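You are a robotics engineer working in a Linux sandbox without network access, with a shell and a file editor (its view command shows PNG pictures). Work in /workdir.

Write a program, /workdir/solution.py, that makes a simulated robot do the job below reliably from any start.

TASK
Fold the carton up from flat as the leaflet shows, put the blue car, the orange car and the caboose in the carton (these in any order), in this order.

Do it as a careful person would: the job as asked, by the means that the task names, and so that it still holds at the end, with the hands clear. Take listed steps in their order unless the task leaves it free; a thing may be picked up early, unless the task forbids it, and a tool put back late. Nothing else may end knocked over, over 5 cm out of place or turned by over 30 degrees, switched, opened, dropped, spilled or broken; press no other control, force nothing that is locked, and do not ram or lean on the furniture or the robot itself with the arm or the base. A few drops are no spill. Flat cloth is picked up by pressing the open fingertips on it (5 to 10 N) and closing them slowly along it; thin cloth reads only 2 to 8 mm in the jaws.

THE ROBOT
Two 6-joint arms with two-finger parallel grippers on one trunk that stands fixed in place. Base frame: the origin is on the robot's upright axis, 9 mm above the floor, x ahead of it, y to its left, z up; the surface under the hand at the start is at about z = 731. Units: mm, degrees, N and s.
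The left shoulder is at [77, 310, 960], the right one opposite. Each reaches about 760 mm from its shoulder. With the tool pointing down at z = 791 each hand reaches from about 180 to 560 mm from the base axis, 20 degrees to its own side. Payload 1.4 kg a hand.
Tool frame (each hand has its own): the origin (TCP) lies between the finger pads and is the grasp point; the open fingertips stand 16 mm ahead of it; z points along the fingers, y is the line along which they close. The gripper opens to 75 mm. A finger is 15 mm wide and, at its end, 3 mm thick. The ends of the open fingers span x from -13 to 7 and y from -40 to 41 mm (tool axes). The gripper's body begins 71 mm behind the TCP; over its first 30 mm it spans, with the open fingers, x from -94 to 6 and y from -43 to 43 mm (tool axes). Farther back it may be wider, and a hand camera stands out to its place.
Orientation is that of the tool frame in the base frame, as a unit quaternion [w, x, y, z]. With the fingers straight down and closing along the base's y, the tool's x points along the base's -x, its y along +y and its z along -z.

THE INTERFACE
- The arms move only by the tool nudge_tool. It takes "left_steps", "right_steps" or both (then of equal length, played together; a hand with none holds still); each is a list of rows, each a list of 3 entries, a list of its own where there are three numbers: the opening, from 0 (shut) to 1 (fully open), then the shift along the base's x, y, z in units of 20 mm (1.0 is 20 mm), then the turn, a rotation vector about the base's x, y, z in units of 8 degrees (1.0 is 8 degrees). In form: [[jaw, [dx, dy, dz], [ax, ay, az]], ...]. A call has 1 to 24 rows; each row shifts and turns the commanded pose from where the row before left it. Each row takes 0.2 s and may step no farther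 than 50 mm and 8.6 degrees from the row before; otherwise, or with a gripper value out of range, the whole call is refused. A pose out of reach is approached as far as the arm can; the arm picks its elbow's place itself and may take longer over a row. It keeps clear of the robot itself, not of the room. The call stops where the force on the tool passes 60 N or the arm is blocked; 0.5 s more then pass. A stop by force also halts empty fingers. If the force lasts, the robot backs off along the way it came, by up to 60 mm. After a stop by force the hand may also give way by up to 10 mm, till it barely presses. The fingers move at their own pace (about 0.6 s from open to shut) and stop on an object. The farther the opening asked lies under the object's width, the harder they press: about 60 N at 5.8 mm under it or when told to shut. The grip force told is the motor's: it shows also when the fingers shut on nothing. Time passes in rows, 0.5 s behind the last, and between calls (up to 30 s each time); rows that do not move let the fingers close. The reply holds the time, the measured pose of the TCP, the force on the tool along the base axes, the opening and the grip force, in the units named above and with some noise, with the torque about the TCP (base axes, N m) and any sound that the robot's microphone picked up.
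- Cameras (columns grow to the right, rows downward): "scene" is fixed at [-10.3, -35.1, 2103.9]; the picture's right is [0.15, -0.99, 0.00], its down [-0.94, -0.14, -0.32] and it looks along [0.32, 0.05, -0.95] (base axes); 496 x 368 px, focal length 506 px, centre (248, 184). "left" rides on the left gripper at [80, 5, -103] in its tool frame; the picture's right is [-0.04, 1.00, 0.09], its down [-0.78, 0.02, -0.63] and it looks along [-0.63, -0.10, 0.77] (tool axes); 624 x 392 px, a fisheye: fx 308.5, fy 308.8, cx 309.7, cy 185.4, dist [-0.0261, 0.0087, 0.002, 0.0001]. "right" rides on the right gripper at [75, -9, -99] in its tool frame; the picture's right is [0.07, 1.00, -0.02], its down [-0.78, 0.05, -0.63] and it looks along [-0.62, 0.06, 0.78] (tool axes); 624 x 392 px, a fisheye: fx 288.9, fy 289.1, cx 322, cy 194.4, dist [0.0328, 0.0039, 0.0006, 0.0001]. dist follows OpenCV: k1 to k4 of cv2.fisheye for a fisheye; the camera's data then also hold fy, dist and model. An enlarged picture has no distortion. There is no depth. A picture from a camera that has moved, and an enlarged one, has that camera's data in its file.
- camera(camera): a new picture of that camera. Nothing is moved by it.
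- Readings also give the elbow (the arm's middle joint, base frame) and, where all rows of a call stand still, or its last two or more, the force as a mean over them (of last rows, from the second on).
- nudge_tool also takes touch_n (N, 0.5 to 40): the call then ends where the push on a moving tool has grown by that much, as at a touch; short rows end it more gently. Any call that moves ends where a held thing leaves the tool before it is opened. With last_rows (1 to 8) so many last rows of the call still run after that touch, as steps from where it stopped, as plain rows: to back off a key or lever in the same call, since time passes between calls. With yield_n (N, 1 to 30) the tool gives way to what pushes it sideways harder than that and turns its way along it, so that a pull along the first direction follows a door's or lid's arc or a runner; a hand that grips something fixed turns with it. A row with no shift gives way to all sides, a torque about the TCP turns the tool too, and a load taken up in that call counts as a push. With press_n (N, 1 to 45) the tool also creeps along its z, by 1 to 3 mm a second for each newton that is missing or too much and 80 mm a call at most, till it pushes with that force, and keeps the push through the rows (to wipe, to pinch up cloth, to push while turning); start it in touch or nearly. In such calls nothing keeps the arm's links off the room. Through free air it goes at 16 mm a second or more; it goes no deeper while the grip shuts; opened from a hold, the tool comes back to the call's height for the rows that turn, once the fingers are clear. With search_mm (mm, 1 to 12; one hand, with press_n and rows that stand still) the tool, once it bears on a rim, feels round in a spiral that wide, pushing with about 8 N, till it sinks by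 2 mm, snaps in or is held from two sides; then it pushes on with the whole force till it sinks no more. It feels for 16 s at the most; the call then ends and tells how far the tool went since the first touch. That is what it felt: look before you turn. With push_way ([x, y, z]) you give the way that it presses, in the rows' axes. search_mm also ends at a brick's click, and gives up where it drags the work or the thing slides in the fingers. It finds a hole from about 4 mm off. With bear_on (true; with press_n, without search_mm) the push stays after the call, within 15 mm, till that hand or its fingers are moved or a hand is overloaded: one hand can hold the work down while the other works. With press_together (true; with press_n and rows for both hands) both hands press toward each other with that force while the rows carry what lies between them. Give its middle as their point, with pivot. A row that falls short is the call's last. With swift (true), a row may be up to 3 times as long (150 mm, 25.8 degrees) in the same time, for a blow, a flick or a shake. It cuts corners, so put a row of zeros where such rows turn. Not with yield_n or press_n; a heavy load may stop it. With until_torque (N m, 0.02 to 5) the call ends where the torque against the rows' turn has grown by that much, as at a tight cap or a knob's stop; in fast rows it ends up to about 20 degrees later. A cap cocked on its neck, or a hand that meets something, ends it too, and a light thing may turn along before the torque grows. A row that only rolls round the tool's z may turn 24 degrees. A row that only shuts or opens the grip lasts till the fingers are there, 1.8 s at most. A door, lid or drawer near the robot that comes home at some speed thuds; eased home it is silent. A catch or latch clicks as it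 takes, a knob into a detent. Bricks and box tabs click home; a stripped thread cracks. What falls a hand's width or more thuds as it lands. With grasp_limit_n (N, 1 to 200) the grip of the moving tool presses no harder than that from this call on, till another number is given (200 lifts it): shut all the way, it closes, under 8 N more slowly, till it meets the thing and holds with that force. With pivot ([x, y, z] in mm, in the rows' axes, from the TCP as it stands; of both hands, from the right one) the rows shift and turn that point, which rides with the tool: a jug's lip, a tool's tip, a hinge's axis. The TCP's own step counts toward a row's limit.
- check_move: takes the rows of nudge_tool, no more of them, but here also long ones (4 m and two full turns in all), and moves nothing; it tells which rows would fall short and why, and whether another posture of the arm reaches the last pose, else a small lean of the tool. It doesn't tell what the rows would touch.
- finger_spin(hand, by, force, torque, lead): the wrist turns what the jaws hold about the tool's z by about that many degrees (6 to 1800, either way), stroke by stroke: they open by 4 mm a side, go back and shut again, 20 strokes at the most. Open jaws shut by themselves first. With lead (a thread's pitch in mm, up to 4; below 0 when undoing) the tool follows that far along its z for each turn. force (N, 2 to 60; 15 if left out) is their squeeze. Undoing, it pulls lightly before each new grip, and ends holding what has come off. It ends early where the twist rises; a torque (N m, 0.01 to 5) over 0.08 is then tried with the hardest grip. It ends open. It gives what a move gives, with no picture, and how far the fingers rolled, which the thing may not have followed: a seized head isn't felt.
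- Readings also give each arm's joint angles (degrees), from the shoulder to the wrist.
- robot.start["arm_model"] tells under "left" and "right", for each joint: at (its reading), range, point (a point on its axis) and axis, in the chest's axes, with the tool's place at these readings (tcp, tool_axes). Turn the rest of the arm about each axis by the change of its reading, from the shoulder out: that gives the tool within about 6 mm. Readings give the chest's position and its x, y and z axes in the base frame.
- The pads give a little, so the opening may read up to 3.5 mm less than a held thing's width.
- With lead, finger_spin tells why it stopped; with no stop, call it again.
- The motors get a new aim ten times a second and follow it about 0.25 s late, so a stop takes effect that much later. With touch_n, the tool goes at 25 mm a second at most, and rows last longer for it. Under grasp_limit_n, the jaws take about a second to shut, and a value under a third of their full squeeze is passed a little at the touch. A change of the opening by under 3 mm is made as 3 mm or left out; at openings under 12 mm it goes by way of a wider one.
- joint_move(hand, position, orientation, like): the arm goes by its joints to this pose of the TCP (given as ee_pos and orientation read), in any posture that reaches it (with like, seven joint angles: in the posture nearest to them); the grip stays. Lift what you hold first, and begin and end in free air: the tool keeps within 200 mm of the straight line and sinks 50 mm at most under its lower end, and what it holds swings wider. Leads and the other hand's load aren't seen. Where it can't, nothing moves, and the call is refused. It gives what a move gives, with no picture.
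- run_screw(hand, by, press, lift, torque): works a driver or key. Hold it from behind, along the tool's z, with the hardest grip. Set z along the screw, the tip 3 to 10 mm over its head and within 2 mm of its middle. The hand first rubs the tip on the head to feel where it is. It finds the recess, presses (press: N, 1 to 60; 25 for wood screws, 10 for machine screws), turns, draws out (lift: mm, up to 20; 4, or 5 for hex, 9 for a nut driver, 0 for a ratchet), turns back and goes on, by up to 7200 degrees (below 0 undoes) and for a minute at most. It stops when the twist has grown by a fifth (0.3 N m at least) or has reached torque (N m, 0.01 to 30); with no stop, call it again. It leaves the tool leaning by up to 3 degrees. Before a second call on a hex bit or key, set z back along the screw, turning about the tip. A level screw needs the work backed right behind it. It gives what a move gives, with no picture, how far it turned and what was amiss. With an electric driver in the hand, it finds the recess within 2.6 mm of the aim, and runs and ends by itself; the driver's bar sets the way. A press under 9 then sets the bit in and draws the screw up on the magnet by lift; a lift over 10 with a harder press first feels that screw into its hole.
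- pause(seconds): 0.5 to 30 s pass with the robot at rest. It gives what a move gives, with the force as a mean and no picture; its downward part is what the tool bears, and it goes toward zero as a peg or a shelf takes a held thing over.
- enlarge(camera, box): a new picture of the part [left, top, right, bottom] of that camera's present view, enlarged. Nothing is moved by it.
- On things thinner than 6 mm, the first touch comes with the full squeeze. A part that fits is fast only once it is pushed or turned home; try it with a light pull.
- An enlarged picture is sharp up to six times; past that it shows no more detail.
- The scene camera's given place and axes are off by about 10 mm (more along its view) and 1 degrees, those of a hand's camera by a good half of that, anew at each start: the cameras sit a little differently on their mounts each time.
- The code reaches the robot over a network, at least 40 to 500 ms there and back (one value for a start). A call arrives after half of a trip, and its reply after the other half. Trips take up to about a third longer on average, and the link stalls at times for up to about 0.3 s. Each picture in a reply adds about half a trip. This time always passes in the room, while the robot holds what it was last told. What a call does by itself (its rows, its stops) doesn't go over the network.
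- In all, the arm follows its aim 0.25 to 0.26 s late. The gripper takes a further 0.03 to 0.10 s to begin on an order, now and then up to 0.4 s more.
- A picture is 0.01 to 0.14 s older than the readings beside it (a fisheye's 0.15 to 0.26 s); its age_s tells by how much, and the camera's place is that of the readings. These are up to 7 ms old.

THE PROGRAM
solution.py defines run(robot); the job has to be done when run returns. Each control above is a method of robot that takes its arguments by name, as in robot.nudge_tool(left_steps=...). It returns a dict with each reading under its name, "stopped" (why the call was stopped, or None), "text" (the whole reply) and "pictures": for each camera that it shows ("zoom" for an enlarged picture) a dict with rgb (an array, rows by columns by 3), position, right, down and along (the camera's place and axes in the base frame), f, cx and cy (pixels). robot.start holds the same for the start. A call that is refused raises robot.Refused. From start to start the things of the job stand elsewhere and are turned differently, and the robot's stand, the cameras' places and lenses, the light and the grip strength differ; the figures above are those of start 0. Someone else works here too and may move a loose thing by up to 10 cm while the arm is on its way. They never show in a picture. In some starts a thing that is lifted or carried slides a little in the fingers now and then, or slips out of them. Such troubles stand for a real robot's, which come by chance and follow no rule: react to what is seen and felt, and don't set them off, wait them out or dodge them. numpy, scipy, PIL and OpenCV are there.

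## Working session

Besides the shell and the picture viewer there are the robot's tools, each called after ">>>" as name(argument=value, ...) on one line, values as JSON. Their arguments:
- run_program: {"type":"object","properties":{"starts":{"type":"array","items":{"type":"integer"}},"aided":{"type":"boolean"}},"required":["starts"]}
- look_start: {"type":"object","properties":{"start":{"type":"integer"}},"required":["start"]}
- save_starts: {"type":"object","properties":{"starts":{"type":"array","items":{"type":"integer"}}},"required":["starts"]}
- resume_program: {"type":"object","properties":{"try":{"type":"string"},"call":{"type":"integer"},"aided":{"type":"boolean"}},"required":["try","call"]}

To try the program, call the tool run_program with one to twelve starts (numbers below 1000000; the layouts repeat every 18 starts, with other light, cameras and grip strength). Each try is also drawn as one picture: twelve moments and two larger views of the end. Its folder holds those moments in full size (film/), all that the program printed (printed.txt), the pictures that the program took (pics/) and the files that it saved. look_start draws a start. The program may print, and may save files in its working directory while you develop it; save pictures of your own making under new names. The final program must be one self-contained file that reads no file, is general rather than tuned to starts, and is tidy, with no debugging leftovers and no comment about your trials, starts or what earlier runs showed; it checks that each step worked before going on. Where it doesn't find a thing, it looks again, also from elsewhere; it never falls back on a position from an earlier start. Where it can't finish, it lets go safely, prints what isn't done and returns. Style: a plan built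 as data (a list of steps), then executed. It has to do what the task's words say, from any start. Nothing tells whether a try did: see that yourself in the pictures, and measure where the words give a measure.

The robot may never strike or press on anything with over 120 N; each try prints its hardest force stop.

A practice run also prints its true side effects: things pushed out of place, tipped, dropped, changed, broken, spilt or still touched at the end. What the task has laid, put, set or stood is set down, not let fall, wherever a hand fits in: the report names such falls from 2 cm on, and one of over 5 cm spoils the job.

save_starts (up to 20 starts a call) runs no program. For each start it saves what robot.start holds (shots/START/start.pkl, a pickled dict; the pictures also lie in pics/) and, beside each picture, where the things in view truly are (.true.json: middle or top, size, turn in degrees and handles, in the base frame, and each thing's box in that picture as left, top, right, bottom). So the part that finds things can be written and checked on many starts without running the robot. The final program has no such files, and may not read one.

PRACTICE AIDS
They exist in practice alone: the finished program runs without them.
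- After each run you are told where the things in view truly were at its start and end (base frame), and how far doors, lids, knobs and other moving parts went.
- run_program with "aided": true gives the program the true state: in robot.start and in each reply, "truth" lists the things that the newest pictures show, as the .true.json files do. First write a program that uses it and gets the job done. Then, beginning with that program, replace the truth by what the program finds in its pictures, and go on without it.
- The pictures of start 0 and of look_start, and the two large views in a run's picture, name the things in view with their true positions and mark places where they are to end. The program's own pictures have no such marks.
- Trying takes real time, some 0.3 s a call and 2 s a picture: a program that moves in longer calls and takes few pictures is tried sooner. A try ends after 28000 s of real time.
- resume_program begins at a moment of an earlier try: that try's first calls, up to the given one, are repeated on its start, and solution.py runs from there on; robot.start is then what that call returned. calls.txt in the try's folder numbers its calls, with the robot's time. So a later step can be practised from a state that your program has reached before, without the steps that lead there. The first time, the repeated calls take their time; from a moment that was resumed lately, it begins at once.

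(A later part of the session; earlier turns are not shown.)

```bash
cd /workdir && cat src/70_folding.py
```

```text
# ---------------------------------------------------------------- folding

HOLD_FORCE, WIPE_FORCE = 40.0, 48.0
CARD_GRIP = 30.0
FLAT, LIFTED = 7.0, 18.0
PINCH_SPAN = 68.0
# The opening, the inward tilt and the outer fingertip's height while the jaws close a side wall.
CLOSING = np.repeat([(35, 0, 23), (35, 6, 14), (31, 8, 15), (26, 8, 15), (20, 6, 16), (14, 3, 17), (7.5, 0, 19)], 3, 0)
EASY = 26.0


def pad(rotation, jaw, inner):
    """The lowest point of the pad that lies towards (inner = 1) or away from (-1) the frame's +x."""
    return TIP + vec(-5.5 * np.tanh(8 * rotation[2, 0]), inner * np.sign(rotation[0, 1]) * jaw / 2, 0)


def across_crease(yaw, lean, tilt=0.0):
    """Jaws closing along the frame's x, leaning along the crease, the hand tilted inwards over it."""
    return turn(Y, tilt) @ turn(X, lean) @ downward(yaw)


def ray(angle):
    """Along a panel that has been folded this far, in the frame that faces it."""
    return vec(-cos(angle), 0, sin(angle))


def flap_edge(y, upright, roll):
    """The side flap's free edge, with the outer wall so far up and the inner wall so far rolled."""
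    return (vec(-SIDE_HINGE, y, CARD / 2) + WALL_HEIGHT * ray(upright) + (INNER_HINGE - TOP_HINGE) * ray(upright + roll / 2)
            + (SIDE_EDGE - INNER_HINGE) * ray(upright + roll) - CARD / 2 * ray(upright + roll + 90))


def on_flap(frame, y, rotation, shape, jaw, inner, depth):
    """A fingertip pushing the side flap on, so far below the flap's edge."""
    heading, steepest = sum(shape), np.degrees(np.arctan2(-rotation[2, 2], rotation[0, 2]))
    push = np.interp(heading, (0, 40, 90, 160, 225, 245), (0.5, 1.5, 2.2, 3.2, 3.2, 0))
    force = push * ray(np.interp(heading, (0, 90, 160, 225, 270), (90, 180, 230, 285, 360)))
    force -= np.interp(heading, (20, 60), (1.5, 0)) * ray(shape[0] + shape[1] / 2)
    at = pad(rotation, jaw + np.interp(heading, (90, 180), (10, 0)) * (inner > 0), inner)
    return way(frame, flap_edge(y, *shape) - depth * ray(max(heading, steepest)), rotation, jaw, at, force)


def on_wall(frame, y, rotation, angle, effort, last_jaw=34):
    """The outer pad carrying a wall round its crease; at first it lifts the edge by friction."""
    steepest = np.degrees(np.arctan2(-rotation[2, 2], rotation[0, 2]))
    jaw, depth = np.interp(angle, (30, 90), (FULL_JAW, last_jaw)), np.interp(angle, (35, 75), (11, 14))
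    point = vec(-WALL_HINGE - CARD / 2 * sin(angle), y, CARD / 2) + WALL_HEIGHT * ray(angle) - depth * ray(max(angle, steepest))
    bend = np.interp(angle, (20, 45, 90, 150), (0, 3.5, 6.5, 9))
    force = bend * ray(angle + 90) - np.interp(angle, (20, 60), (5, 1)) * ray(angle)
    return way(frame, point, rotation, jaw, pad(rotation, jaw, -1), effort * force)


def splinted(frame, y, yaw, lean, upright, heading, jaw, push):
    """The jaws round the side flap down to just past its top crease, so that only this crease can bend."""
    rotation = across_crease(yaw, lean, heading - 90)
    point = vec(-SIDE_HINGE, y, CARD / 2) + (WALL_HEIGHT - 5) * ray(upright)
    return way(frame, point, rotation, jaw, pad(rotation, 0, 1), push * ray(upright + 90))


def run_up(frame, first, gap, height=35):
    """Comes down outside an edge, so as to meet it from the side."""
    outside = shifted(first, -gap * frame[:3, 0])
    return [shifted(outside, height * Z - 8 * frame[:3, 0]), outside]


def astride(frame, y, yaw, lean, slant, jaw, height, behind=0.0, force=(0, 0, 0)):
    """The jaws round the top of a side wall, with the outer fingertip at this height and so far behind the wall."""
    rotation = across_crease(yaw, lean, slant)
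    return way(frame, vec(-SIDE_HINGE - 0.5 - behind, y, height), rotation, jaw, pad(rotation, jaw, -1), force)


def over_the_ears(frame, y, yaw, lean, tilt, spare=0.0):
    """The inner fingertip holds the inner wall just above the ears; with no opening to spare, the other keeps the outer wall up."""
    height = np.interp(tilt, (-38, -22), (50, 54)) + spare * sin(tilt)
    return astride(frame, y, yaw, lean, tilt, 42 + spare, height, spare * cos(tilt), (3, 0, -3))


def mounting_flap(frame, y, yaw, lean, tilt):
    """The inner finger ploughs the outer wall upright and rides over its top onto the inner wall; the other comes down behind."""
    rotation, crease = across_crease(yaw, lean, tilt / 2), vec(-SIDE_HINGE, y, CARD / 2)
    ways = [way(frame, crease + 52 * ray(angle) + 4.5 * ray(angle - 90), rotation, 14, pad(rotation, 14, 1), push * ray(angle + 90))
            for angle, push in ((18, 0), (28, 4), (38, 5), (48, 5), (58, 4))]
    outside = shifted(ways[0], -75 * frame[:3, 0] + 10 * Z)
    ways += [on_flap(frame, y, rotation, shape, jaw, 1, depth) for *shape, jaw, depth in (
        (68, 46, 14, 58), (80, 50, 14, 47), (90, 54, 40, 37), (90, 56, 75, 35))]
    return [shifted(outside, 45 * Z), outside, *ways, *[over_the_ears(frame, y, yaw, lean, tilt, spare) for spare in (33, 22, 11, 0)]]


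def catching_flap(frame, y, yaw, lean, tilt, upright):
    """The open jaws come down round a flap that has sprung back curled, and the outer pad stands it up."""
    frame = frame @ pose_of((WALL_HINGE - SIDE_HINGE) * X)
    ways = [on_wall(frame, y, across_crease(yaw, lean, np.interp(angle, (50, 90), (tilt / 2, tilt))), angle, 0.5, FULL_JAW)
            for angle in np.linspace(max(16, upright - 5), 95, 8)]
    return run_up(frame, ways[0], 9, 60) + ways


def rolling_down(frame, y, yaw, lean, tilt):
    """The inner finger rolls the inner wall down into the carton."""
    stages = [((tilt - 14) / 2, 46, 41, 1, (2, 0, -3)), (-14, 46, 33, 3, (1, 0, -3)), (-8, 39, 26, 4, (0, 0, -3))]
    return [over_the_ears(frame, y, yaw, lean, tilt)] + [astride(frame, y, yaw, lean, *stage) for stage in stages]


def closing_up(frame, y, yaw, lean):
    """The jaws close the doubled wall; rocking back on its top as they do so lifts the tabs over the floor."""
    return [astride(frame, y, yaw, lean, slant, jaw, height, 45 * sin(slant)) for jaw, slant, height in CLOSING]


def awkwardness(carton):
    """Grows as the carton lies farther from square in front of the robot."""
    return abs(carton[0, 3] - 395) / 8 + abs(carton[1, 3]) / 16 + abs(yaw_of(carton)) / 3


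class Moves:
    """Works out the ways in which the hands could bend each crease, best first."""

    def __init__(self, rig, space):
        self.rig, self.space = rig, space

    def stances(self, places, tilts):
        """Hands, places along a crease and turns of the tool to choose from."""
        return product(self.rig.hands, places, (90, -90), range(-40, 41, 10), tilts)

    def pinches(self, wall):
        """The open fingers stand astride a flat wall, from its edge to past its crease, and tilt."""
        space, options = self.space, []
        frame = space.carton @ facing(wall)
        for hand, y, yaw, lean, angle in self.stances(range(-90, 91, 30), (32, 36)):
            rotation = across_crease(yaw, lean, -2.5 if space.folds[wall] < FLAT else 0.5)
            pin, point = pad(rotation, FULL_JAW, 1), vec(PINCH_SPAN - WALL_EDGE, y, CARD)
            landed = way(frame, point, rotation, FULL_JAW, pin)
            tilted = way(frame, point, turn(Y, angle) @ rotation, FULL_JAW, pin, -HOLD_FORCE * Z)
            rim = BOARD_HALF[0] - abs(within(space.board, carry(frame, vec(-WALL_EDGE, y, 0)))[0])
            cost = abs(lean) / 2 + abs(y) / 15 + np.interp(rim, (-25, -8, 8, 18), (15, 60, 60, 0)) + 36 - angle
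            options.append(Option(cost, hand, [shifted(landed, 30 * Z), landed, tilted, shifted(tilted, 37 * Z)], angle))
        return [best(space.rank(options, space.standing(with_ears(wall))))]

    def wall_sweeps(self, wall):
        """A pad takes the lifted edge and sweeps the wall far past upright, since it springs back."""
        space, options = self.space, []
        frame = space.carton @ facing(wall)
        for hand, y, yaw, lean, tilt in self.stances((-90, -60, -30, 0, 30, 60, 90), (-20, -10, -3)):
            start = max(14, 20 + tilt, space.folds[wall] - 12)
            stages = [(angle, 1) for angle in np.r_[start, np.linspace(start, 152, 13), 152]] + [(125, 0), (95, 0), (60, 0)]
            ways = [on_wall(frame, y, across_crease(yaw, lean, np.interp(angle, (40, 90), (tilt, tilt / 2))), angle, effort)
                    for angle, effort in stages]
            ways = run_up(frame, ways[0], 12) + ways + [shifted(ways[-1], 35 * Z)]
            options.append(Option(abs(lean) / 2 + (tilt + 20) / 2 + abs(y) / 20, hand, ways))
        moving = [rim_points(with_ears(wall), {**space.folds, wall: angle}) for angle in range(105, 151, 15)]
        return self.with_pin(space.rank(options, space.standing(with_ears(wall))), moving)

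    def wall_raisings(self, wall):
        sweep = self.wall_sweeps(wall)
        return sweep if self.space.folds[wall] >= LIFTED else [max(*self.pinches(wall), sweep[0], key=cost_of)]

    def ear_sweeps(self, ear, farthest=158):
        """The shut fingers sweep an ear in and on, so that it springs back to nearly square."""
        space, wall, options = self.space, Panel("wall", ear.x, 0), []
        start, leaning, touch = space.folds[ear], min(space.folds[wall], 70), vec(ear.x * 118, ear.y * 153, CARD / 2)
        angles = np.r_[max(start - 25, -3), np.linspace(start, farthest, 11), 115, 80, 50]
        stages = [{ear: angle, wall: np.interp(angle, (100, farthest), (leaning, 54))} for angle in angles]
        plates = [space.carton @ panel_pose(ear, folds) for folds in stages]
        pushes = [0] + [crease_torque(angle, start, 56) / 46 + 0.5 for angle in angles[1:-3]] + [0] * 3
        ridges = np.vstack([along(tip, root, 2) for tip, root in FINGER_RIDGES])
        ridges = np.vstack([ridges, ridges * (1, -1, 1)]) - TIP
        for yaw, ahead, left in product(range(-120, 121, 30), (-20, -10, 0, 12, 24, 36), (-24, -12, 0, 12, 24)):
            rotation = space.carton[:3, :3] @ downward(yaw, ahead, left)
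            ways, overhang = [], []
            for plate, push in zip(plates, pushes):
                local = plate[:3, :3].T @ rotation
                finger = ridges @ local.T
                lead = finger[finger[:, 0] * ear.x < 20, 2].max()
                ways.append(way(plate, touch - (lead + CARD / 2) * Z, local, 0, force=push * Z))
                overhang.append(lead)
            ways[0] = shifted(ways[0], 18 * cos(angles[0]) * ear.x * space.carton[:3, 0])
            lifts = [max(0, 9 - within(space.carton, carry(w.pose, TIP))[2]) for w in ways]
            ways = [w._replace(pose=shifted(w, lift * Z).pose) for w, lift in zip(ways, lifts)]
            ways = [shifted(ways[0], 45 * Z), *ways, shifted(ways[-1], 35 * Z)]
            cost = np.hypot(ahead, left) / 3 + max(overhang[4:]) / 2 + overhang[-4]
            options += [Option(cost, hand, ways) for hand in self.rig.hands]
        moving = [rim_points([ear], folds) for folds in stages[-8:-3:2]]
        return self.with_pin(space.rank(options, space.standing([ear]), enough=8), moving)

    def side_sweeps(self, outer):
        """A pad takes the side flap's lifted edge and raises the flap as a whole.

        The jaws then break the top crease, which would otherwise stay stiff and keep the tabs
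        out of their slots, and stand the outer wall upright.
        """
        space, flap, options = self.space, side_flap(outer), []
        frame = space.carton @ facing(outer)
        for hand, y, yaw, lean, tilt in self.stances((-10, 0, 10), (-30, -20)):
            rotation = across_crease(yaw, lean, tilt)
            ways = [on_flap(frame, y, rotation, shape, jaw, -1, depth) for *shape, jaw, depth in (
                *[(7, 4, 75, 15)] * 2, (14, 12, 75, 15), (22, 20, 75, 15), (30, 28, 70, 15), (42, 28, 60, 15),
                (55, 22, 48, 15), (62, 16, 40, 15), (64, 10, 40, 38), (66, 4, 40, 62))]
            ways += [splinted(frame, y, yaw, lean, *stage) for stage in (
                (76, 70, 14, 1), *[(70, 70, 0, 0)] * 5, (58, 80, 0, -4), (45, 90, 0, -7), (30, 100, 0, -7),
                *[(15, 106, 0, -8)] * 2, (45, 100, 0, 0), (75, 98, 0, 3), (91, 96, 0, 4),
                (70, 85, 0, 1), (48, 78, 0, 0), (48, 78, 30, 0))]
            ways = run_up(frame, ways[0], 16) + ways + [shifted(ways[-1], -80 * ways[-1].pose[:3, 2])]
            options.append(Option(abs(lean) + (tilt + 30) + abs(y) / 6, hand, ways))
        moving = [rim_points(flap, dict(zip(flap, (92, 5))))]
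        return self.team(space.rank(options, space.standing(whole_side(outer))), partial(self.clamps, walls=WALLS, moving=moving))

    def rolls(self, inner):
        """One finger rolls the inner wall over and down, and the other backs the outer wall.

        The ear of a wall that leans out would prop the inner wall up, so the other hand holds
        one wall upright till the inner wall lies over its ear, and then the other wall.
        """
        space, flap, options = self.space, side_flap(inner), []
        frame, (upright, curl) = space.carton @ facing(inner), map(space.folds.get, flap)
        for hand, *stance in self.stances((-25, 0, 25), (-38, -30, -22)):
            over = catching_flap(frame, *stance, upright) if curl > CURLED else mounting_flap(frame, *stance)
            y, _, lean, tilt = stance
            cost = abs(lean) / 2 + tilt + 38 + abs(y) / 5
            options.append(Option(cost, hand, over + rolling_down(frame, *stance) + closing_up(frame, *stance[:3]), len(over)))
        moving = [rim_points(flap, dict(zip(flap, (95, roll)))) for roll in range(40, 160, 20)]
        ranked = space.rank(options, space.standing(whole_side(inner)), enough=8)
        leaning = [wall for wall in WALLS if space.folds[wall] < 80]
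        if leaning and curl < CURLED:
            return self.team(ranked, *[partial(self.clamps, walls=[wall], moving=moving) for wall in WALLS])
        if leaning or upright < 20:
            return self.team(ranked, partial(self.clamps, walls=leaning or WALLS, moving=moving))
        return self.with_pin(ranked, moving)

    def straddles(self, inner):
        """The fingers come astride a side wall that is rolled in, but whose tabs haven't found their slots."""
        frame, options = self.space.carton @ facing(inner), []
        for hand, y, yaw, lean, _ in self.stances((-25, 0, 25), [0]):
            ways = closing_up(frame, y, yaw, lean)
            options.append(Option(abs(lean) / 2 + abs(y) / 5, hand, [shifted(ways[0], 65 * Z), *ways]))
        return self.with_pin(self.space.rank(options, self.space.standing(whole_side(inner)), enough=8), [])

    def presses(self, inner):
        """The ends of the shut fingers lie across the top of a side wall."""
        frame, options = self.space.carton @ facing(inner), []
        for hand, y, yaw, askew, lean, tilt in product(
                self.rig.hands, (-40, 0, 40), (0, 180), (-40, -20, 0, 20, 40), range(-30, 31, 10), (-10, 0, 10)):
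            on_top = way(frame, vec(-INSIDE[1] - 2, y, WALL_HEIGHT + 4), across_crease(yaw + askew, lean, tilt), 0)
< truncated lines 241-281 >
...], grip))
        return best(self.space.rank(options))

    def places(self):
        """Places on the board to which the carton can slide past the cars, those that suit both arms first."""
        space, options = self.space, []
        rim, corners, outside = rim_points(space.folds, space.folds), flat_corners(FLOOR), space.without(space.packed()).cars
        rim = np.vstack([rim, *product((-40, 0, 40), (-225, -200, 200, 225), [CARD])])

        def room(pose):
            return np.min([beside(car, carry(pose, rim)) for car in outside.values()], initial=60)

        least = min(room(space.carton) - 2, 12)
        for x, y, yaw in product(range(-60, 61, 15), range(-160, 161, 20), range(-24, 25, 6)):
            pose = level_pose(*carry(space.board, vec(x, y, 0))[:2], space.carton[2, 3], yaw)
            on_board = np.abs(within(space.board, carry(pose, corners))[:, 0]).max() < BOARD_HALF[0]
            if on_board and within(space.board, carry(pose, rim))[:, 0].max() < 180 and room(pose) > least:
                if min(map(room, poses_between(space.carton, pose, 7))) > least:
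                    options.append(Option(awkwardness(pose) + (60 - room(pose)) / 8, None, None, pose))
        return sorted(options, key=cost_of)

    def effort(self, plan, panel):
        try:
            return plan(panel)[0].cost
        except NoRoom:
            return np.inf

    def better_place(self, plan, panel, effort):
        """The haul to a place where the panel is clearly easier to fold, or None."""
        space, here, hauls = self.space, self.space.carton, []
        walls = [wall for wall in WALLS if space.folds[wall] > 45]
        grips = sorted((grip for hand in self.rig.hands for grip in self.clamps(hand, walls)), key=cost_of)[:80]
        places = self.places() if grips else []
        for _ in range(16):
            if not places or (hauls and best(hauls).cost < EASY - 8):
                break
            place = places[0].choice
            places = [other for other in places if norm(change_between(place, other.choice) * (1, 1, 0, 0, 0, 3)) > 30]
            try:
                haul = self.haul(place, grips)
            except NoRoom:
                continue
            space.move_carton(place)
            hauls.append(haul._replace(cost=self.effort(plan, panel) + awkwardness(place) - awkwardness(here)))
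            space.move_carton(here)
        return best(hauls) if hauls and best(hauls).cost < effort - 8 else None

    def with_pin(self, options, moving):
        return self.team(options, partial(self.pins, moving=moving))

    def team(self, options, *kinds):
        """The best of the options that leaves the other hand room for a hold of each kind, and those holds."""
        holds, teams = {}, []
        for work in options[:60]:
            if teams and work.cost > best(teams).cost - 5 * len(kinds):
                break
            if work.hand not in holds:
                holds[work.hand] = [kind(self.rig.other(work.hand)) for kind in kinds]
            chosen = [partner(work, own) for own in holds[work.hand]]
            if all(chosen):
                teams.append(Option(work.cost + sum(map(cost_of, chosen)), None, None, (work, *chosen)))
        return best(teams).choice


def partner(work, holds):
    """The hold that best keeps out of the working arm's way and keeps the carton from spinning."""
    if not holds:
        return None
    places, forces = np.array([(w.pose[:3, 3], w.wrench[:3]) for w in work.ways]).swapaxes(0, 1)
    levers = places - np.array([hold.ways[-1].pose[None, :3, 3] for hold in holds])
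    costs = np.abs(np.cross(levers, forces)[..., 2]).max(1) / 50 + list(map(cost_of, holds))
    balls, fitting = swept(work.hand, work.ways[::2]), []
    for batch in np.array_split(np.argsort(costs), len(holds) // 30 + 1):
        if fitting and best(fitting).cost < costs[batch[0]]:
            break
        held = swept(holds[0].hand, [holds[k].ways[end] for k in batch for end in (0, -1)])
        gaps = ball_gaps(held, balls).reshape(len(batch), -1).min(1)
        fitting += [holds[k]._replace(cost=costs[k] + max(0, 12 - gap)) for k, gap in zip(batch, gaps) if gap > 0]
    return min(fitting, key=cost_of, default=None)


class Folder:
    """Bends the carton's creases."""

    def __init__(self, rig, space, mover, eyes):
        self.rig, self.space, self.mover, self.eyes = rig, space, mover, eyes
        self.moves = Moves(rig, space)
        self.clicked, self.deeds = set(), {inner: [] for inner in INNERS}

    def arrive(self, option, held=False, later=()):
        """Goes to an option's first waypoint, and moves the option to where that hand then sees the carton."""
        hand = option.hand
        self.mover.travel(hand, [*option.ways, *later], other_stays=held)
        correction = self.eyes.apparent_carton(hand, held) @ np.linalg.inv(self.space.carton)
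        ways = [w._replace(pose=correction @ w.pose) for w in option.ways]
        self.rig.settle(hand, ways[0])
        return option._replace(ways=ways)

    def bear_down(self, hand, force, at=TIP):
        """Presses from where the fingers have come to rest, till they sink no further; gives that place of rest."""
        for _ in range(5):
            rest, height = hand.here, hand.reading[2, 3]
            self.rig.move(hand, pushing(rest, at, -force * Z), step=8)
            if height - hand.reading[2, 3] < 0.4 * (height - hand.command[2, 3]):
                break
        return rest

    def prise(self, wall):
        """One fingertip pins the floor while the other squeezes the wall's edge, and the hand tilts."""
        rig, flat = self.rig, self.space.folds[wall] < FLAT
        _, hand, (_, landed, tilted, clear), angle = self.arrive(*self.moves.pinches(wall))
        frame, shut = self.space.carton @ facing(wall), PINCH_SPAN - 21

        def pressing(waypoint, hook_force, shove):
            rotation = frame[:3, :3].T @ waypoint.pose[:3, :3]
            pinned = pushing(waypoint._replace(jaw=shut), pad(rotation, PINCH_SPAN, 1), shove * frame[:3, 0] - HOLD_FORCE * Z)
            return pushing(pinned, pad(rotation, PINCH_SPAN, -1), hook_force * Z)

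        rig.move(hand, landed, step=6)
        bearing = TIP if flat else pad(frame[:3, :3].T @ landed.pose[:3, :3], FULL_JAW, 1)
        self.bear_down(hand, 22, bearing)
        astride = shifted(hand.here, 3 * frame[:3, 0])
        closing = [pressing(astride, hook_force * flat, 4) for hook_force in (-5, -5, -4, -3, -2, -2)]
        rig.move(hand, closing[0]._replace(jaw=FULL_JAW), *closing[1:], grasp_limit_n=10)
        DBG('close', hand, frame, -1)
        rotation = frame[:3, :3].T @ hand.pose[:3, :3]
        pin = pad(rotation, hand.width + 3, 1)
        pivot = within(frame, carry(hand.pose, pin))
        rig.move(hand, *[pressing(way(frame, pivot, turn(Y, tilt) @ rotation, shut, pin), 3, 10 * sin(tilt))
                         for tilt in np.r_[1, np.linspace(3, angle, 7)]])
        DBG('tilt', hand, frame, -1)
        if shut + 2 < hand.width < FULL_JAW - 3:
            self.space.folds[wall] = sprung_back(self.space.folds[wall] + angle - 2)
        free = shifted(tilted, 7 * Z)
        rig.move(hand, free._replace(jaw=shut), free, free, clear, grasp_limit_n=10)
        DBG('rel', hand, frame, -1)

    def take_hold(self, hold):
        """Lands the holding hand and presses; gives the hold as it was taken."""
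        hand, force = hold.hand, -hold.ways[-1].wrench[2]
        self.rig.move(hand, *hold.ways[1:-1], pushing(hold.ways[-2], TIP, -10 * Z), step=10, grasp_limit_n=CARD_GRIP)
        rest = self.bear_down(hand, force)
        DBG('hold', hand, self.space.carton, 0, hold.ways[-1])
        if hold.choice:
            self.space.folds[hold.choice] = UPRIGHT
        return hold._replace(ways=hold.ways[:-1] + [rest, pushing(rest, TIP, -force * Z)])

    def let_go(self, hold):
        loose = shifted(hold.ways[-3], 8 * Z)
        self.rig.move(hold.hand, hold.ways[-2], loose, loose._replace(jaw=hold.ways[0].jaw), hold.ways[0], step=20)

    def against(self, hold, worker, ways, squeeze=CARD_GRIP):
        """Plays the worker's waypoints while the holder pushes the other way."""
        counter = [pushing(hold.ways[-1], TIP, -0.7 * w.wrench[:3] * (1, 1, 0)) for w in ways]
        for a, b in SPLIT(ways):
            self.rig.play({worker: ways[a:b], hold.hand: counter[a:b]}, step=9, grasp_limit_n=squeeze)
            DBG('w%d' % b, worker, self.space.carton, 0, ways[b - 1])

    def take_places(self, work, hold):
        """One hand takes its hold, and the other comes to the start of its work."""
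        hold = self.take_hold(self.arrive(hold))
        return self.arrive(work, held=True), hold

    def sweep(self, work, hold):
        work, hold = self.take_places(work, hold)
        self.against(hold, work.hand, work.ways)
        self.let_go(hold)

    def shift_carton(self, haul):
        """Takes the carton by a wall and slides it to another place on the board."""
        rig, hand = self.rig, haul.hand
        grip = self.arrive(haul.choice, later=haul.ways)
        rig.move(hand, *grip.ways[1:-2], *[grip.ways[-3]._replace(jaw=0)] * 4, step=10, grasp_limit_n=CARD_GRIP)
        DBG('grip', hand, self.space.carton, 0, grip.ways[-3])
        *path, free, clear = haul.ways
        rig.move(hand, *path, *[shifted(path[-1], -5 * Z)] * 2, step=10, swing=3)
        self.space.move_carton(path[-1].pose @ np.linalg.inv(path[0].pose) @ self.space.carton)
        DBG('haul', hand, self.space.carton, 0, path[-1])
        rig.move(hand, *[shifted(free, 20 * grip.choice.x * self.space.carton[:3, 0])] * 3, clear, step=20)

    def raise_wall(self, wall):
        if self.space.folds[wall] < LIFTED:
            return self.prise(wall)
        self.sweep(*self.moves.wall_sweeps(wall))
        self.space.folds.update(zip(with_ears(wall), (sprung_back(145), -5, -5)))

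    def tuck_ear(self, ear):
        self.sweep(*self.moves.ear_sweeps(ear))
        self.space.folds.update({ear: sprung_back(158), Panel("wall", ear.x, 0): 62})

    def get_under(self, outer, work, hold):
        """If the side wall lies flat, the holding hand tips the carton up till the other's fingertip is under it."""
        rig, gripped, flat = self.rig, hold.ways[-3]._replace(jaw=0), self.space.folds[outer] < 20
        if flat:
            rig.move(hold.hand, *[gripped] * 4, shifted(gripped, 42 * Z), step=10, grasp_limit_n=CARD_GRIP)
        DBG('hoist', hold.hand, self.space.carton, 0)
        rig.move(work.hand, *work.ways[1:3], step=9)
        DBG('under', work.hand, self.space.carton, 0, work.ways[2])
        if flat:
            rig.move(hold.hand, gripped, hold.ways[-1], step=10)
        DBG('down', hold.hand, self.space.carton, 0)

    def raise_side(self, outer):
        work, hold = self.take_places(*self.moves.side_sweeps(outer))
        self.get_under(outer, work, hold)
        self.against(hold, work.hand, work.ways[3:])
        self.let_go(hold)
        self.space.folds.update(zip(side_flap(outer), (sprung_back(105), 25)))

    def roll_side(self, inner):
        work, hold, *further = self.moves.rolls(inner)
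        work, hold = self.take_places(work, hold)
        self.get_under(side_flap(inner)[0], work, hold)
        self.against(hold, work.hand, work.ways[3:work.choice])
        self.space.folds.update(zip(whole_side(inner), (90, 62, 90, 90)))
        for second in further:
            self.let_go(hold)
            hold = self.take_hold(self.arrive(second, held=True))
        self.against(hold, work.hand, work.ways[work.choice:-len(CLOSING)])
        if work.hand.pose[2, 3] > work.hand.goal.pose[2, 3] + 14:
            raise Trouble("something props the inner wall up")
        self.seat_tabs(work, hold)

    def reseat_tabs(self, inner):
        self.seat_tabs(*self.take_places(*self.moves.straddles(inner)))

    def wipe_down(self, hand):
        """Pushes the shut jaws down a wall; rocking them in its plane, where there is room, keeps the pads from sticking."""
        rest, other = self.bear_down(hand, WIPE_FORCE), self.rig.other(hand)
        DBG('seat', hand, self.space.carton, 0)

        def rocked(angle):
            return pushing(rest._replace(pose=rest.pose @ pose_of(np.zeros(3), turn(Y, angle))), TIP, -WIPE_FORCE * Z)

        def room(waypoint):
            return min(self.space.margins(hand, [waypoint]).min(), gap_between(swept(hand, [waypoint]), swept(other, [other.goal])))

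        self.rig.move(hand, *[max(rocked(-8), rocked(8), key=room), rocked(0)] * 2, swing=2.5)
        DBG('rock', hand, self.space.carton, 0)

    def seat_tabs(self, work, hold):
        """Closes the doubled wall, and wipes the inner wall down in a grip so light that it slides on the outer one."""
        rig, hand, closing = self.rig, work.hand, work.ways[-len(CLOSING):]
        for first in (0, 12, 9, 12, 6):
            self.against(hold, hand, closing[first:] + closing[-3:], squeeze=50)
            if hand.width < 11 and hand.squeeze < 18:
                break
        self.wipe_down(hand)
        relieved = shifted(closing[-1], min(0, hand.pose[2, 3] + 8 - closing[-1].pose[2, 3]) * Z)
        loose = relieved._replace(jaw=22)
        rig.move(hand, *[relieved] * 3, loose, loose, shifted(loose, 75 * Z), step=15)
        DBG('off', hand, self.space.carton, 0)
        self.let_go(hold)

    def press_home(self, inner):
        _, hand, (above, on_top, _), _ = self.arrive(*self.moves.presses(inner))
        self.rig.move(hand, on_top, pushing(on_top, TIP, -10 * Z), step=6)
        DBG('land', hand, self.space.carton, 0)
        self.bear_down(hand, HOLD_FORCE)
        DBG('top', hand, self.space.carton, 0)
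        self.rig.move(hand, on_top, above, step=12)

    def next_locking(self, inner):
        """What a side wall needs next to get locked: the moves for it, and the deed."""
        if not is_rolled(inner, self.space.folds):
            return self.moves.rolls, self.roll_side
        if self.deeds[inner][-1:] == [self.press_home]:
            return self.moves.straddles, self.reseat_tabs
        return self.moves.presses, self.press_home

    def lockings(self, inner):
        return self.next_locking(inner)[0](inner)

    def lock_side(self, inner):
        deed, clicks = self.next_locking(inner)[1], self.rig.clicks
        if deed == self.roll_side:
            self.clicked.discard(inner)
            self.deeds[inner].clear()
        try:
            deed(inner)
        finally:
            self.clicked |= {inner} if self.rig.clicks > clicks else set()
        self.deeds[inner].append(deed)
        self.space.folds.update(zip(side_flap(inner), (90, 180)))

    def lockedness(self, inner):
        """1 for a side that is rolled in and pressed home, and has clicked or stays shut after all that can be done."""
        presses = self.deeds[inner].count(self.press_home)
        return is_rolled(inner, self.space.folds) * (2 + min(presses, 1) + (inner in self.clicked or presses > 2)) / 4
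```

```bash
cd /workdir && sed -n 239,284p src/70_folding.py; cat src/50_space.py
```

```text
                self.rig.hands, (-40, 0, 40), (0, 180), (-40, -20, 0, 20, 40), range(-30, 31, 10), (-10, 0, 10)):
            on_top = way(frame, vec(-INSIDE[1] - 2, y, WALL_HEIGHT + 4), across_crease(yaw + askew, lean, tilt), 0)
            cost = abs(askew) / 5 + abs(lean) / 4 + abs(tilt) + abs(y) / 20
            options.append(Option(cost, hand, [shifted(on_top, 30 * Z), on_top, pushing(on_top, TIP, -HOLD_FORCE * Z)]))
        return [best(self.space.rank(options, self.space.standing(whole_side(inner))))]

    def in_the_way(self, moving, without=()):
        return np.vstack([self.space.standing(without)] + [carry(self.space.carton, points) for points in moving])

    def pins(self, hand, moving):
        """The shut fingers press the floor down, clear of the card that is to move."""
        options = []
        for x, y, yaw, ahead, left in product(
                (-40, -15, 15, 40), (-25, 0, 25, 50, 75), (-60, -30, 0, 30, 60), (-10, 0, 12, 24, 36), (0, 12, 24, 36)):
            rotation = downward(yaw, ahead, -hand.side * left)
            pressed = way(self.space.carton, vec(x, hand.side * y, CARD), rotation, 0, force=-HOLD_FORCE * Z)
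            options.append(Option(np.hypot(ahead, left) / 2 + np.hypot(x, y) / 10 + abs(yaw) / 30, hand, [pressed]))
        return [option._replace(ways=[shifted(option.ways[0], rise * Z) for rise in (12, 0)] + option.ways)
                for option in self.space.rank(options, self.in_the_way(moving), enough=10)]

    def clamps(self, hand, walls, moving=()):
        """The fingers close round one of the walls, which sets it upright, and press the floor down at its foot."""
        ranked = []
        for wall in walls:
            frame, start, options = self.space.carton @ facing(wall), min(self.space.folds[wall], UPRIGHT), []
            stages = [(30 * cos(start), z, 68) for z in (80, 11)]
            stages += [(36 * cos(angle), 11 + 50 * (sin(angle) - sin(start)), 5 + 56 * cos(angle))
                       for angle in np.linspace(start, 90, 4)] + [(0, 12, 5), (0, CARD, 5)]
            for y, yaw, lean in product(range(-75, 76, 15), (90, -90), range(-40, 41, 10)):
                rotation = across_crease(yaw, lean)
                ways = [way(frame, vec(-WALL_HINGE - out, y, z), rotation, jaw, pad(rotation, 0, 1)) for out, z, jaw in stages]
                options.append(Option(abs(lean) / 2 + abs(y) / 20, hand, ways + [pushing(ways[-1], TIP, -22 * Z)], wall))
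            ranked += self.space.rank(options, self.in_the_way(moving, [wall] + OUTERS + INNERS), enough=10)
        return ranked

    def haul(self, place, grips):
        """The best of the grips on a wall that can take the carton to the place."""
        options = []
        for grip in grips:
            held = np.linalg.inv(self.space.carton) @ shifted(grip.ways[-3], 5 * Z).pose
            path = [Way(pose @ held, 0) for pose in poses_between(self.space.carton, place, 5)]
            free = path[-1]._replace(jaw=grip.ways[0].jaw)
            options.append(Option(grip.cost, grip.hand, path + [free, shifted(free, 65 * Z)], grip))
        return best(self.space.rank(options))

    def places(self):
# ---------------------------------------------------------------- room to move

BEAM = vec(-200, -440, 0), vec(165, 440, 861)
TRUNK = vec(-200, -190, 0), vec(70, 190, 2000)
FINGER_COUNT = 2 * len(FINGER_BALLS)
HAND_COUNT = FINGER_COUNT + len(HAND_BALLS)
HEADROOM = 65.0


class Space:
    """What is known of the things on the table, and how much room they leave the arms."""

    def __init__(self, carton, board):
        self.carton, self.board = carton, board
        self.folds = {panel: 0.0 for panel in WALLS + EARS + OUTERS + INNERS}
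        self.cars = {}
        self.random, self.restlessness = np.random.default_rng(0), 0.0

    def without(self, names):
        """The same space with these cars left out."""
        rest = copy(self)
        rest.cars = {name: car for name, car in self.cars.items() if name not in names}
        return rest

    def packed(self):
        """The names of the cars that lie within the carton's walls."""
        return [name for name, car in self.cars.items() if (np.abs(within(self.carton, car.pose[:3, 3])[:2]) < INSIDE).all()]

    def move_carton(self, pose):
        """The carton now lies at this pose, and what is in it has gone along."""
        change = pose @ np.linalg.inv(self.carton)
        self.cars.update({name: self.cars[name]._replace(pose=change @ self.cars[name].pose) for name in self.packed()})
        self.carton = pose

    def standing(self, without=()):
        """Points on the rims of the panels that have left the mat."""
        points = rim_points([panel for panel in self.folds if panel not in without], self.folds)
        return carry(self.carton, points[points[:, 2] > 20])

    def margins(self, hand, ways, card=()):
        """The mm left before a joint's end, the robot's body, the room, each car and the card, at each waypoint."""
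        jaws = [w.jaw for w in ways]
        gaps = []
        for posture in hand.postures(ways)[1:]:
            centres, radii = arm_balls(posture, jaws, hand.side)
            gaps.append(np.degrees(np.minimum(posture - JOINT_LOW, JOINT_HIGH - posture)) * (3, 3, 1, 3, 3, 3))
            gaps += [box_distance(centres, *box) - radii for box in (BEAM, TRUNK)]
        for side in (1, -1):
            gaps.append((norm(centres - SHOULDER * (1, side, 1)) - radii - 75)[:, :HAND_COUNT + 2])
        gaps = [gap - hand.wariness for gap in gaps]
        x, y, z = np.moveaxis(within(self.board, centres), -1, 0)
        leaflet = np.maximum(np.maximum((178 - x) * cos(30) + z * sin(30), z - 285), np.abs(y) - 270)
        gaps += [leaflet - radii, 545 - np.abs(y) - radii, (z - radii - 5)[:, FINGER_COUNT:]]
        for car in self.cars.values():
            gaps.append(box_distance(within(car.pose, centres), -car.size / 2, car.size / 2) - radii)
        if len(card):
            nearest = cdist(centres[:, :HAND_COUNT].reshape(-1, 3), card).min(1)
            gaps.append(nearest.reshape(len(ways), -1) - radii[:HAND_COUNT])
        return np.array([gap.min(1) for gap in gaps])

    def rank(self, options, card=(), enough=15.0):
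        """The options that have room, best first: their cost grows as the room gets tight."""
        ranked = []
        for hand in {option.hand for option in options}:
            own = [option for option in options if option.hand is hand]
            margins = self.margins(hand, [w for option in own for w in option.ways], card).min(0)
            least = np.minimum.reduceat(margins, np.cumsum([0] + [len(option.ways) for option in own[:-1]]))
            extras = 40 * np.maximum(0, 1 - least / enough)**2 + self.random.uniform(0, self.restlessness, len(own))
            ranked += [option._replace(cost=option.cost + extra) for option, extra, room in zip(own, extras, least) if room > 0]
        return sorted(ranked, key=lambda option: option.cost)

    def raised(self, hand, low):
        """Waypoints at travelling height over the given one, drawn aside as far as the reach needs; best first."""
        top = max([self.board[2, 3] + 60, *self.standing()[:, 2]])
        rise = max(0.0, top + HEADROOM + 30 * bool(hand.load) - low.pose[2, 3])
        inward = unit((SHOULDER * (1, hand.side, 1) - low.pose[:3, 3]) * (1, 1, 0))
        options = []
        for pull, away, tip in product((0, 20, -20, 45, -45, 80, 120), (0, 50), (0, 10, 20, 35)):
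            shift = rise * Z + pull * inward + away * hand.side * Y
            pose = nudged(low.pose, np.r_[shift, tip * np.cross(Z, inward)])
            options.append(Option(abs(pull) / 2 + away / 6 + tip, hand, [Way(pose, low.jaw)]))
        return [option.ways[0] for option in self.rank(options)]


# One way of doing a thing: what speaks against it, who does it, its waypoints, and what else was chosen.
Option = namedtuple("Option", "cost hand ways choice", defaults=[None])


def cost_of(option):
    return option.cost


def best(options):
    if not options:
        raise NoRoom("the hands have no room for it")
    return min(options, key=cost_of)


def swept(hand, ways):
    """Balls that fill the arm at these waypoints, where it is commanded to be and where it is."""
    centres, radii = arm_balls(np.vstack(hand.postures(ways)[1:]), [w.jaw for w in ways] * 2, hand.side)
    return centres.reshape(2, -1, 3), np.tile(radii + hand.wariness / 2, len(ways))


def ball_gaps(first, second):
    """The room to spare between each ball of one arm and the other arm."""
    return np.min([(cdist(a, b) - second[1]).min(1) for a, b in zip(first[0], second[0])], 0) - first[1] - 12


def gap_between(first, second):
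    return ball_gaps(first, second).min()


def joint_path(hand, first, last):
    """Waypoints along the straight line between two postures."""
    ends = hand.solve([first, last])[0]
    count = int(np.degrees(np.abs(ends[1] - ends[0]).max()) / 12) + 2
    return [Way(hand.true_pose(joints), last.jaw) for joints in np.linspace(*ends, count)[1:-1]] + [last]


def line_path(first, last):
    count = int(norm(last.pose[:3, 3] - first.pose[:3, 3]) / 35) + 2
    return [Way(pose, last.jaw) for pose in poses_between(first.pose, last.pose, count)[1:]]


class Mover:
    """Takes the hands from place to place through free air."""

    def __init__(self, rig, space):
        self.rig, self.space = rig, space

    def routes(self, hand, goal, other=None):
        """Free ways to the goal, the shortest first; they keep clear of the other hand if that is given."""
        space, ends = self.space, [hand.here, goal]
        card, balls = space.standing(), other and swept(other, [other.here])
        tightest = np.minimum(2, space.margins(hand, ends).min(1) - 2)
        closest = other and min(0, gap_between(swept(hand, ends), balls) - 2)

        def free(path, high):
            if (space.margins(hand, path).min(1) < tightest).any() or len(card) and space.margins(hand, high, card)[-1].min() < -3:
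                return False
            return not other or gap_between(swept(hand, path), balls) > closest

        direct = line_path(hand.here, goal)
        short = len(direct) < 3 and norm(change_between(hand.pose, goal.pose)[3:]) < 45
        if (short or hand.load) and free(direct, direct):
            yield direct
        detours = [[]] + [[Way(pose_of(vec(x, hand.side * y, 960), downward()), goal.jaw)]
                          for y, x in product((120, 220, 320), (360, 300))]
        starts, stops = (space.raised(hand, end) or [end] for end in ends)
        for stride, detour in product((1, 7), detours):
            for start, stop in product(starts[::stride][:2], stops[::stride][:2]):
                corners = [start, *detour, stop]
                across = [w for pair in zip(corners, corners[1:]) for w in joint_path(hand, *pair)]
                path = line_path(hand.here, start) + across + line_path(stop, goal)
                if free(path, across):
                    yield path
                    break

    def go(self, hand, goal):
        """Takes the first way to the goal that the robot itself allows; tells whether there was one."""
        for path in self.routes(hand, goal, self.rig.other(hand)):
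            if self.rig.allows(hand, path):
                self.rig.move(hand, *path)
                return True
        return False

    def withdraw(self, hand, balls=None):
        """Takes the hand back to its own side, clear of the given balls; tells whether there was a way."""
        rests = [Option(abs(y - 340) / 10 + abs(x - 290) / 10, hand, [Way(pose_of(vec(x, hand.side * y, 950), downward()), hand.jaw)])
                 for x, y in product((230, 290, 340), range(180, 501, 40))]
        clear = [rest for rest in self.space.rank(rests) if balls is None or gap_between(swept(hand, rest.ways), balls) > 10]
        return any(self.go(hand, rest.ways[0]) for rest in clear[::3])

    def travel(self, hand, ways, other_stays=False):
        """Goes to the first waypoint, with the other hand clear of the way there and of those that follow."""
        other = self.rig.other(hand)
        for _ in range(4):
            clear = other_stays or gap_between(swept(hand, ways), swept(other, [other.here])) > 5
            if clear and self.go(hand, ways[0]):
                return
            needed = swept(hand, ways + next(self.routes(hand, ways[0]), []))
            if not (not other_stays and self.withdraw(other, needed) or self.withdraw(hand)):
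                break
        hand.wariness += 6
        raise Trouble("no free way for the %s hand" % hand.name)

    def back_off(self):
        """Both hands stop pressing, let go and rise clear of the work."""
        low = [hand for hand in self.rig.hands if hand.pose[2, 3] < self.space.board[2, 3] + 110]
        for rise, opening in ((5, 0), (0, 16), (80, 0)):
            for hand in low:
                jaw = min(hand.width + opening, FULL_JAW) if opening else hand.jaw
                with suppress(Trouble):
                    self.rig.move(hand, *[shifted(hand.here, rise * Z)._replace(jaw=jaw)] * 2, step=15)
```

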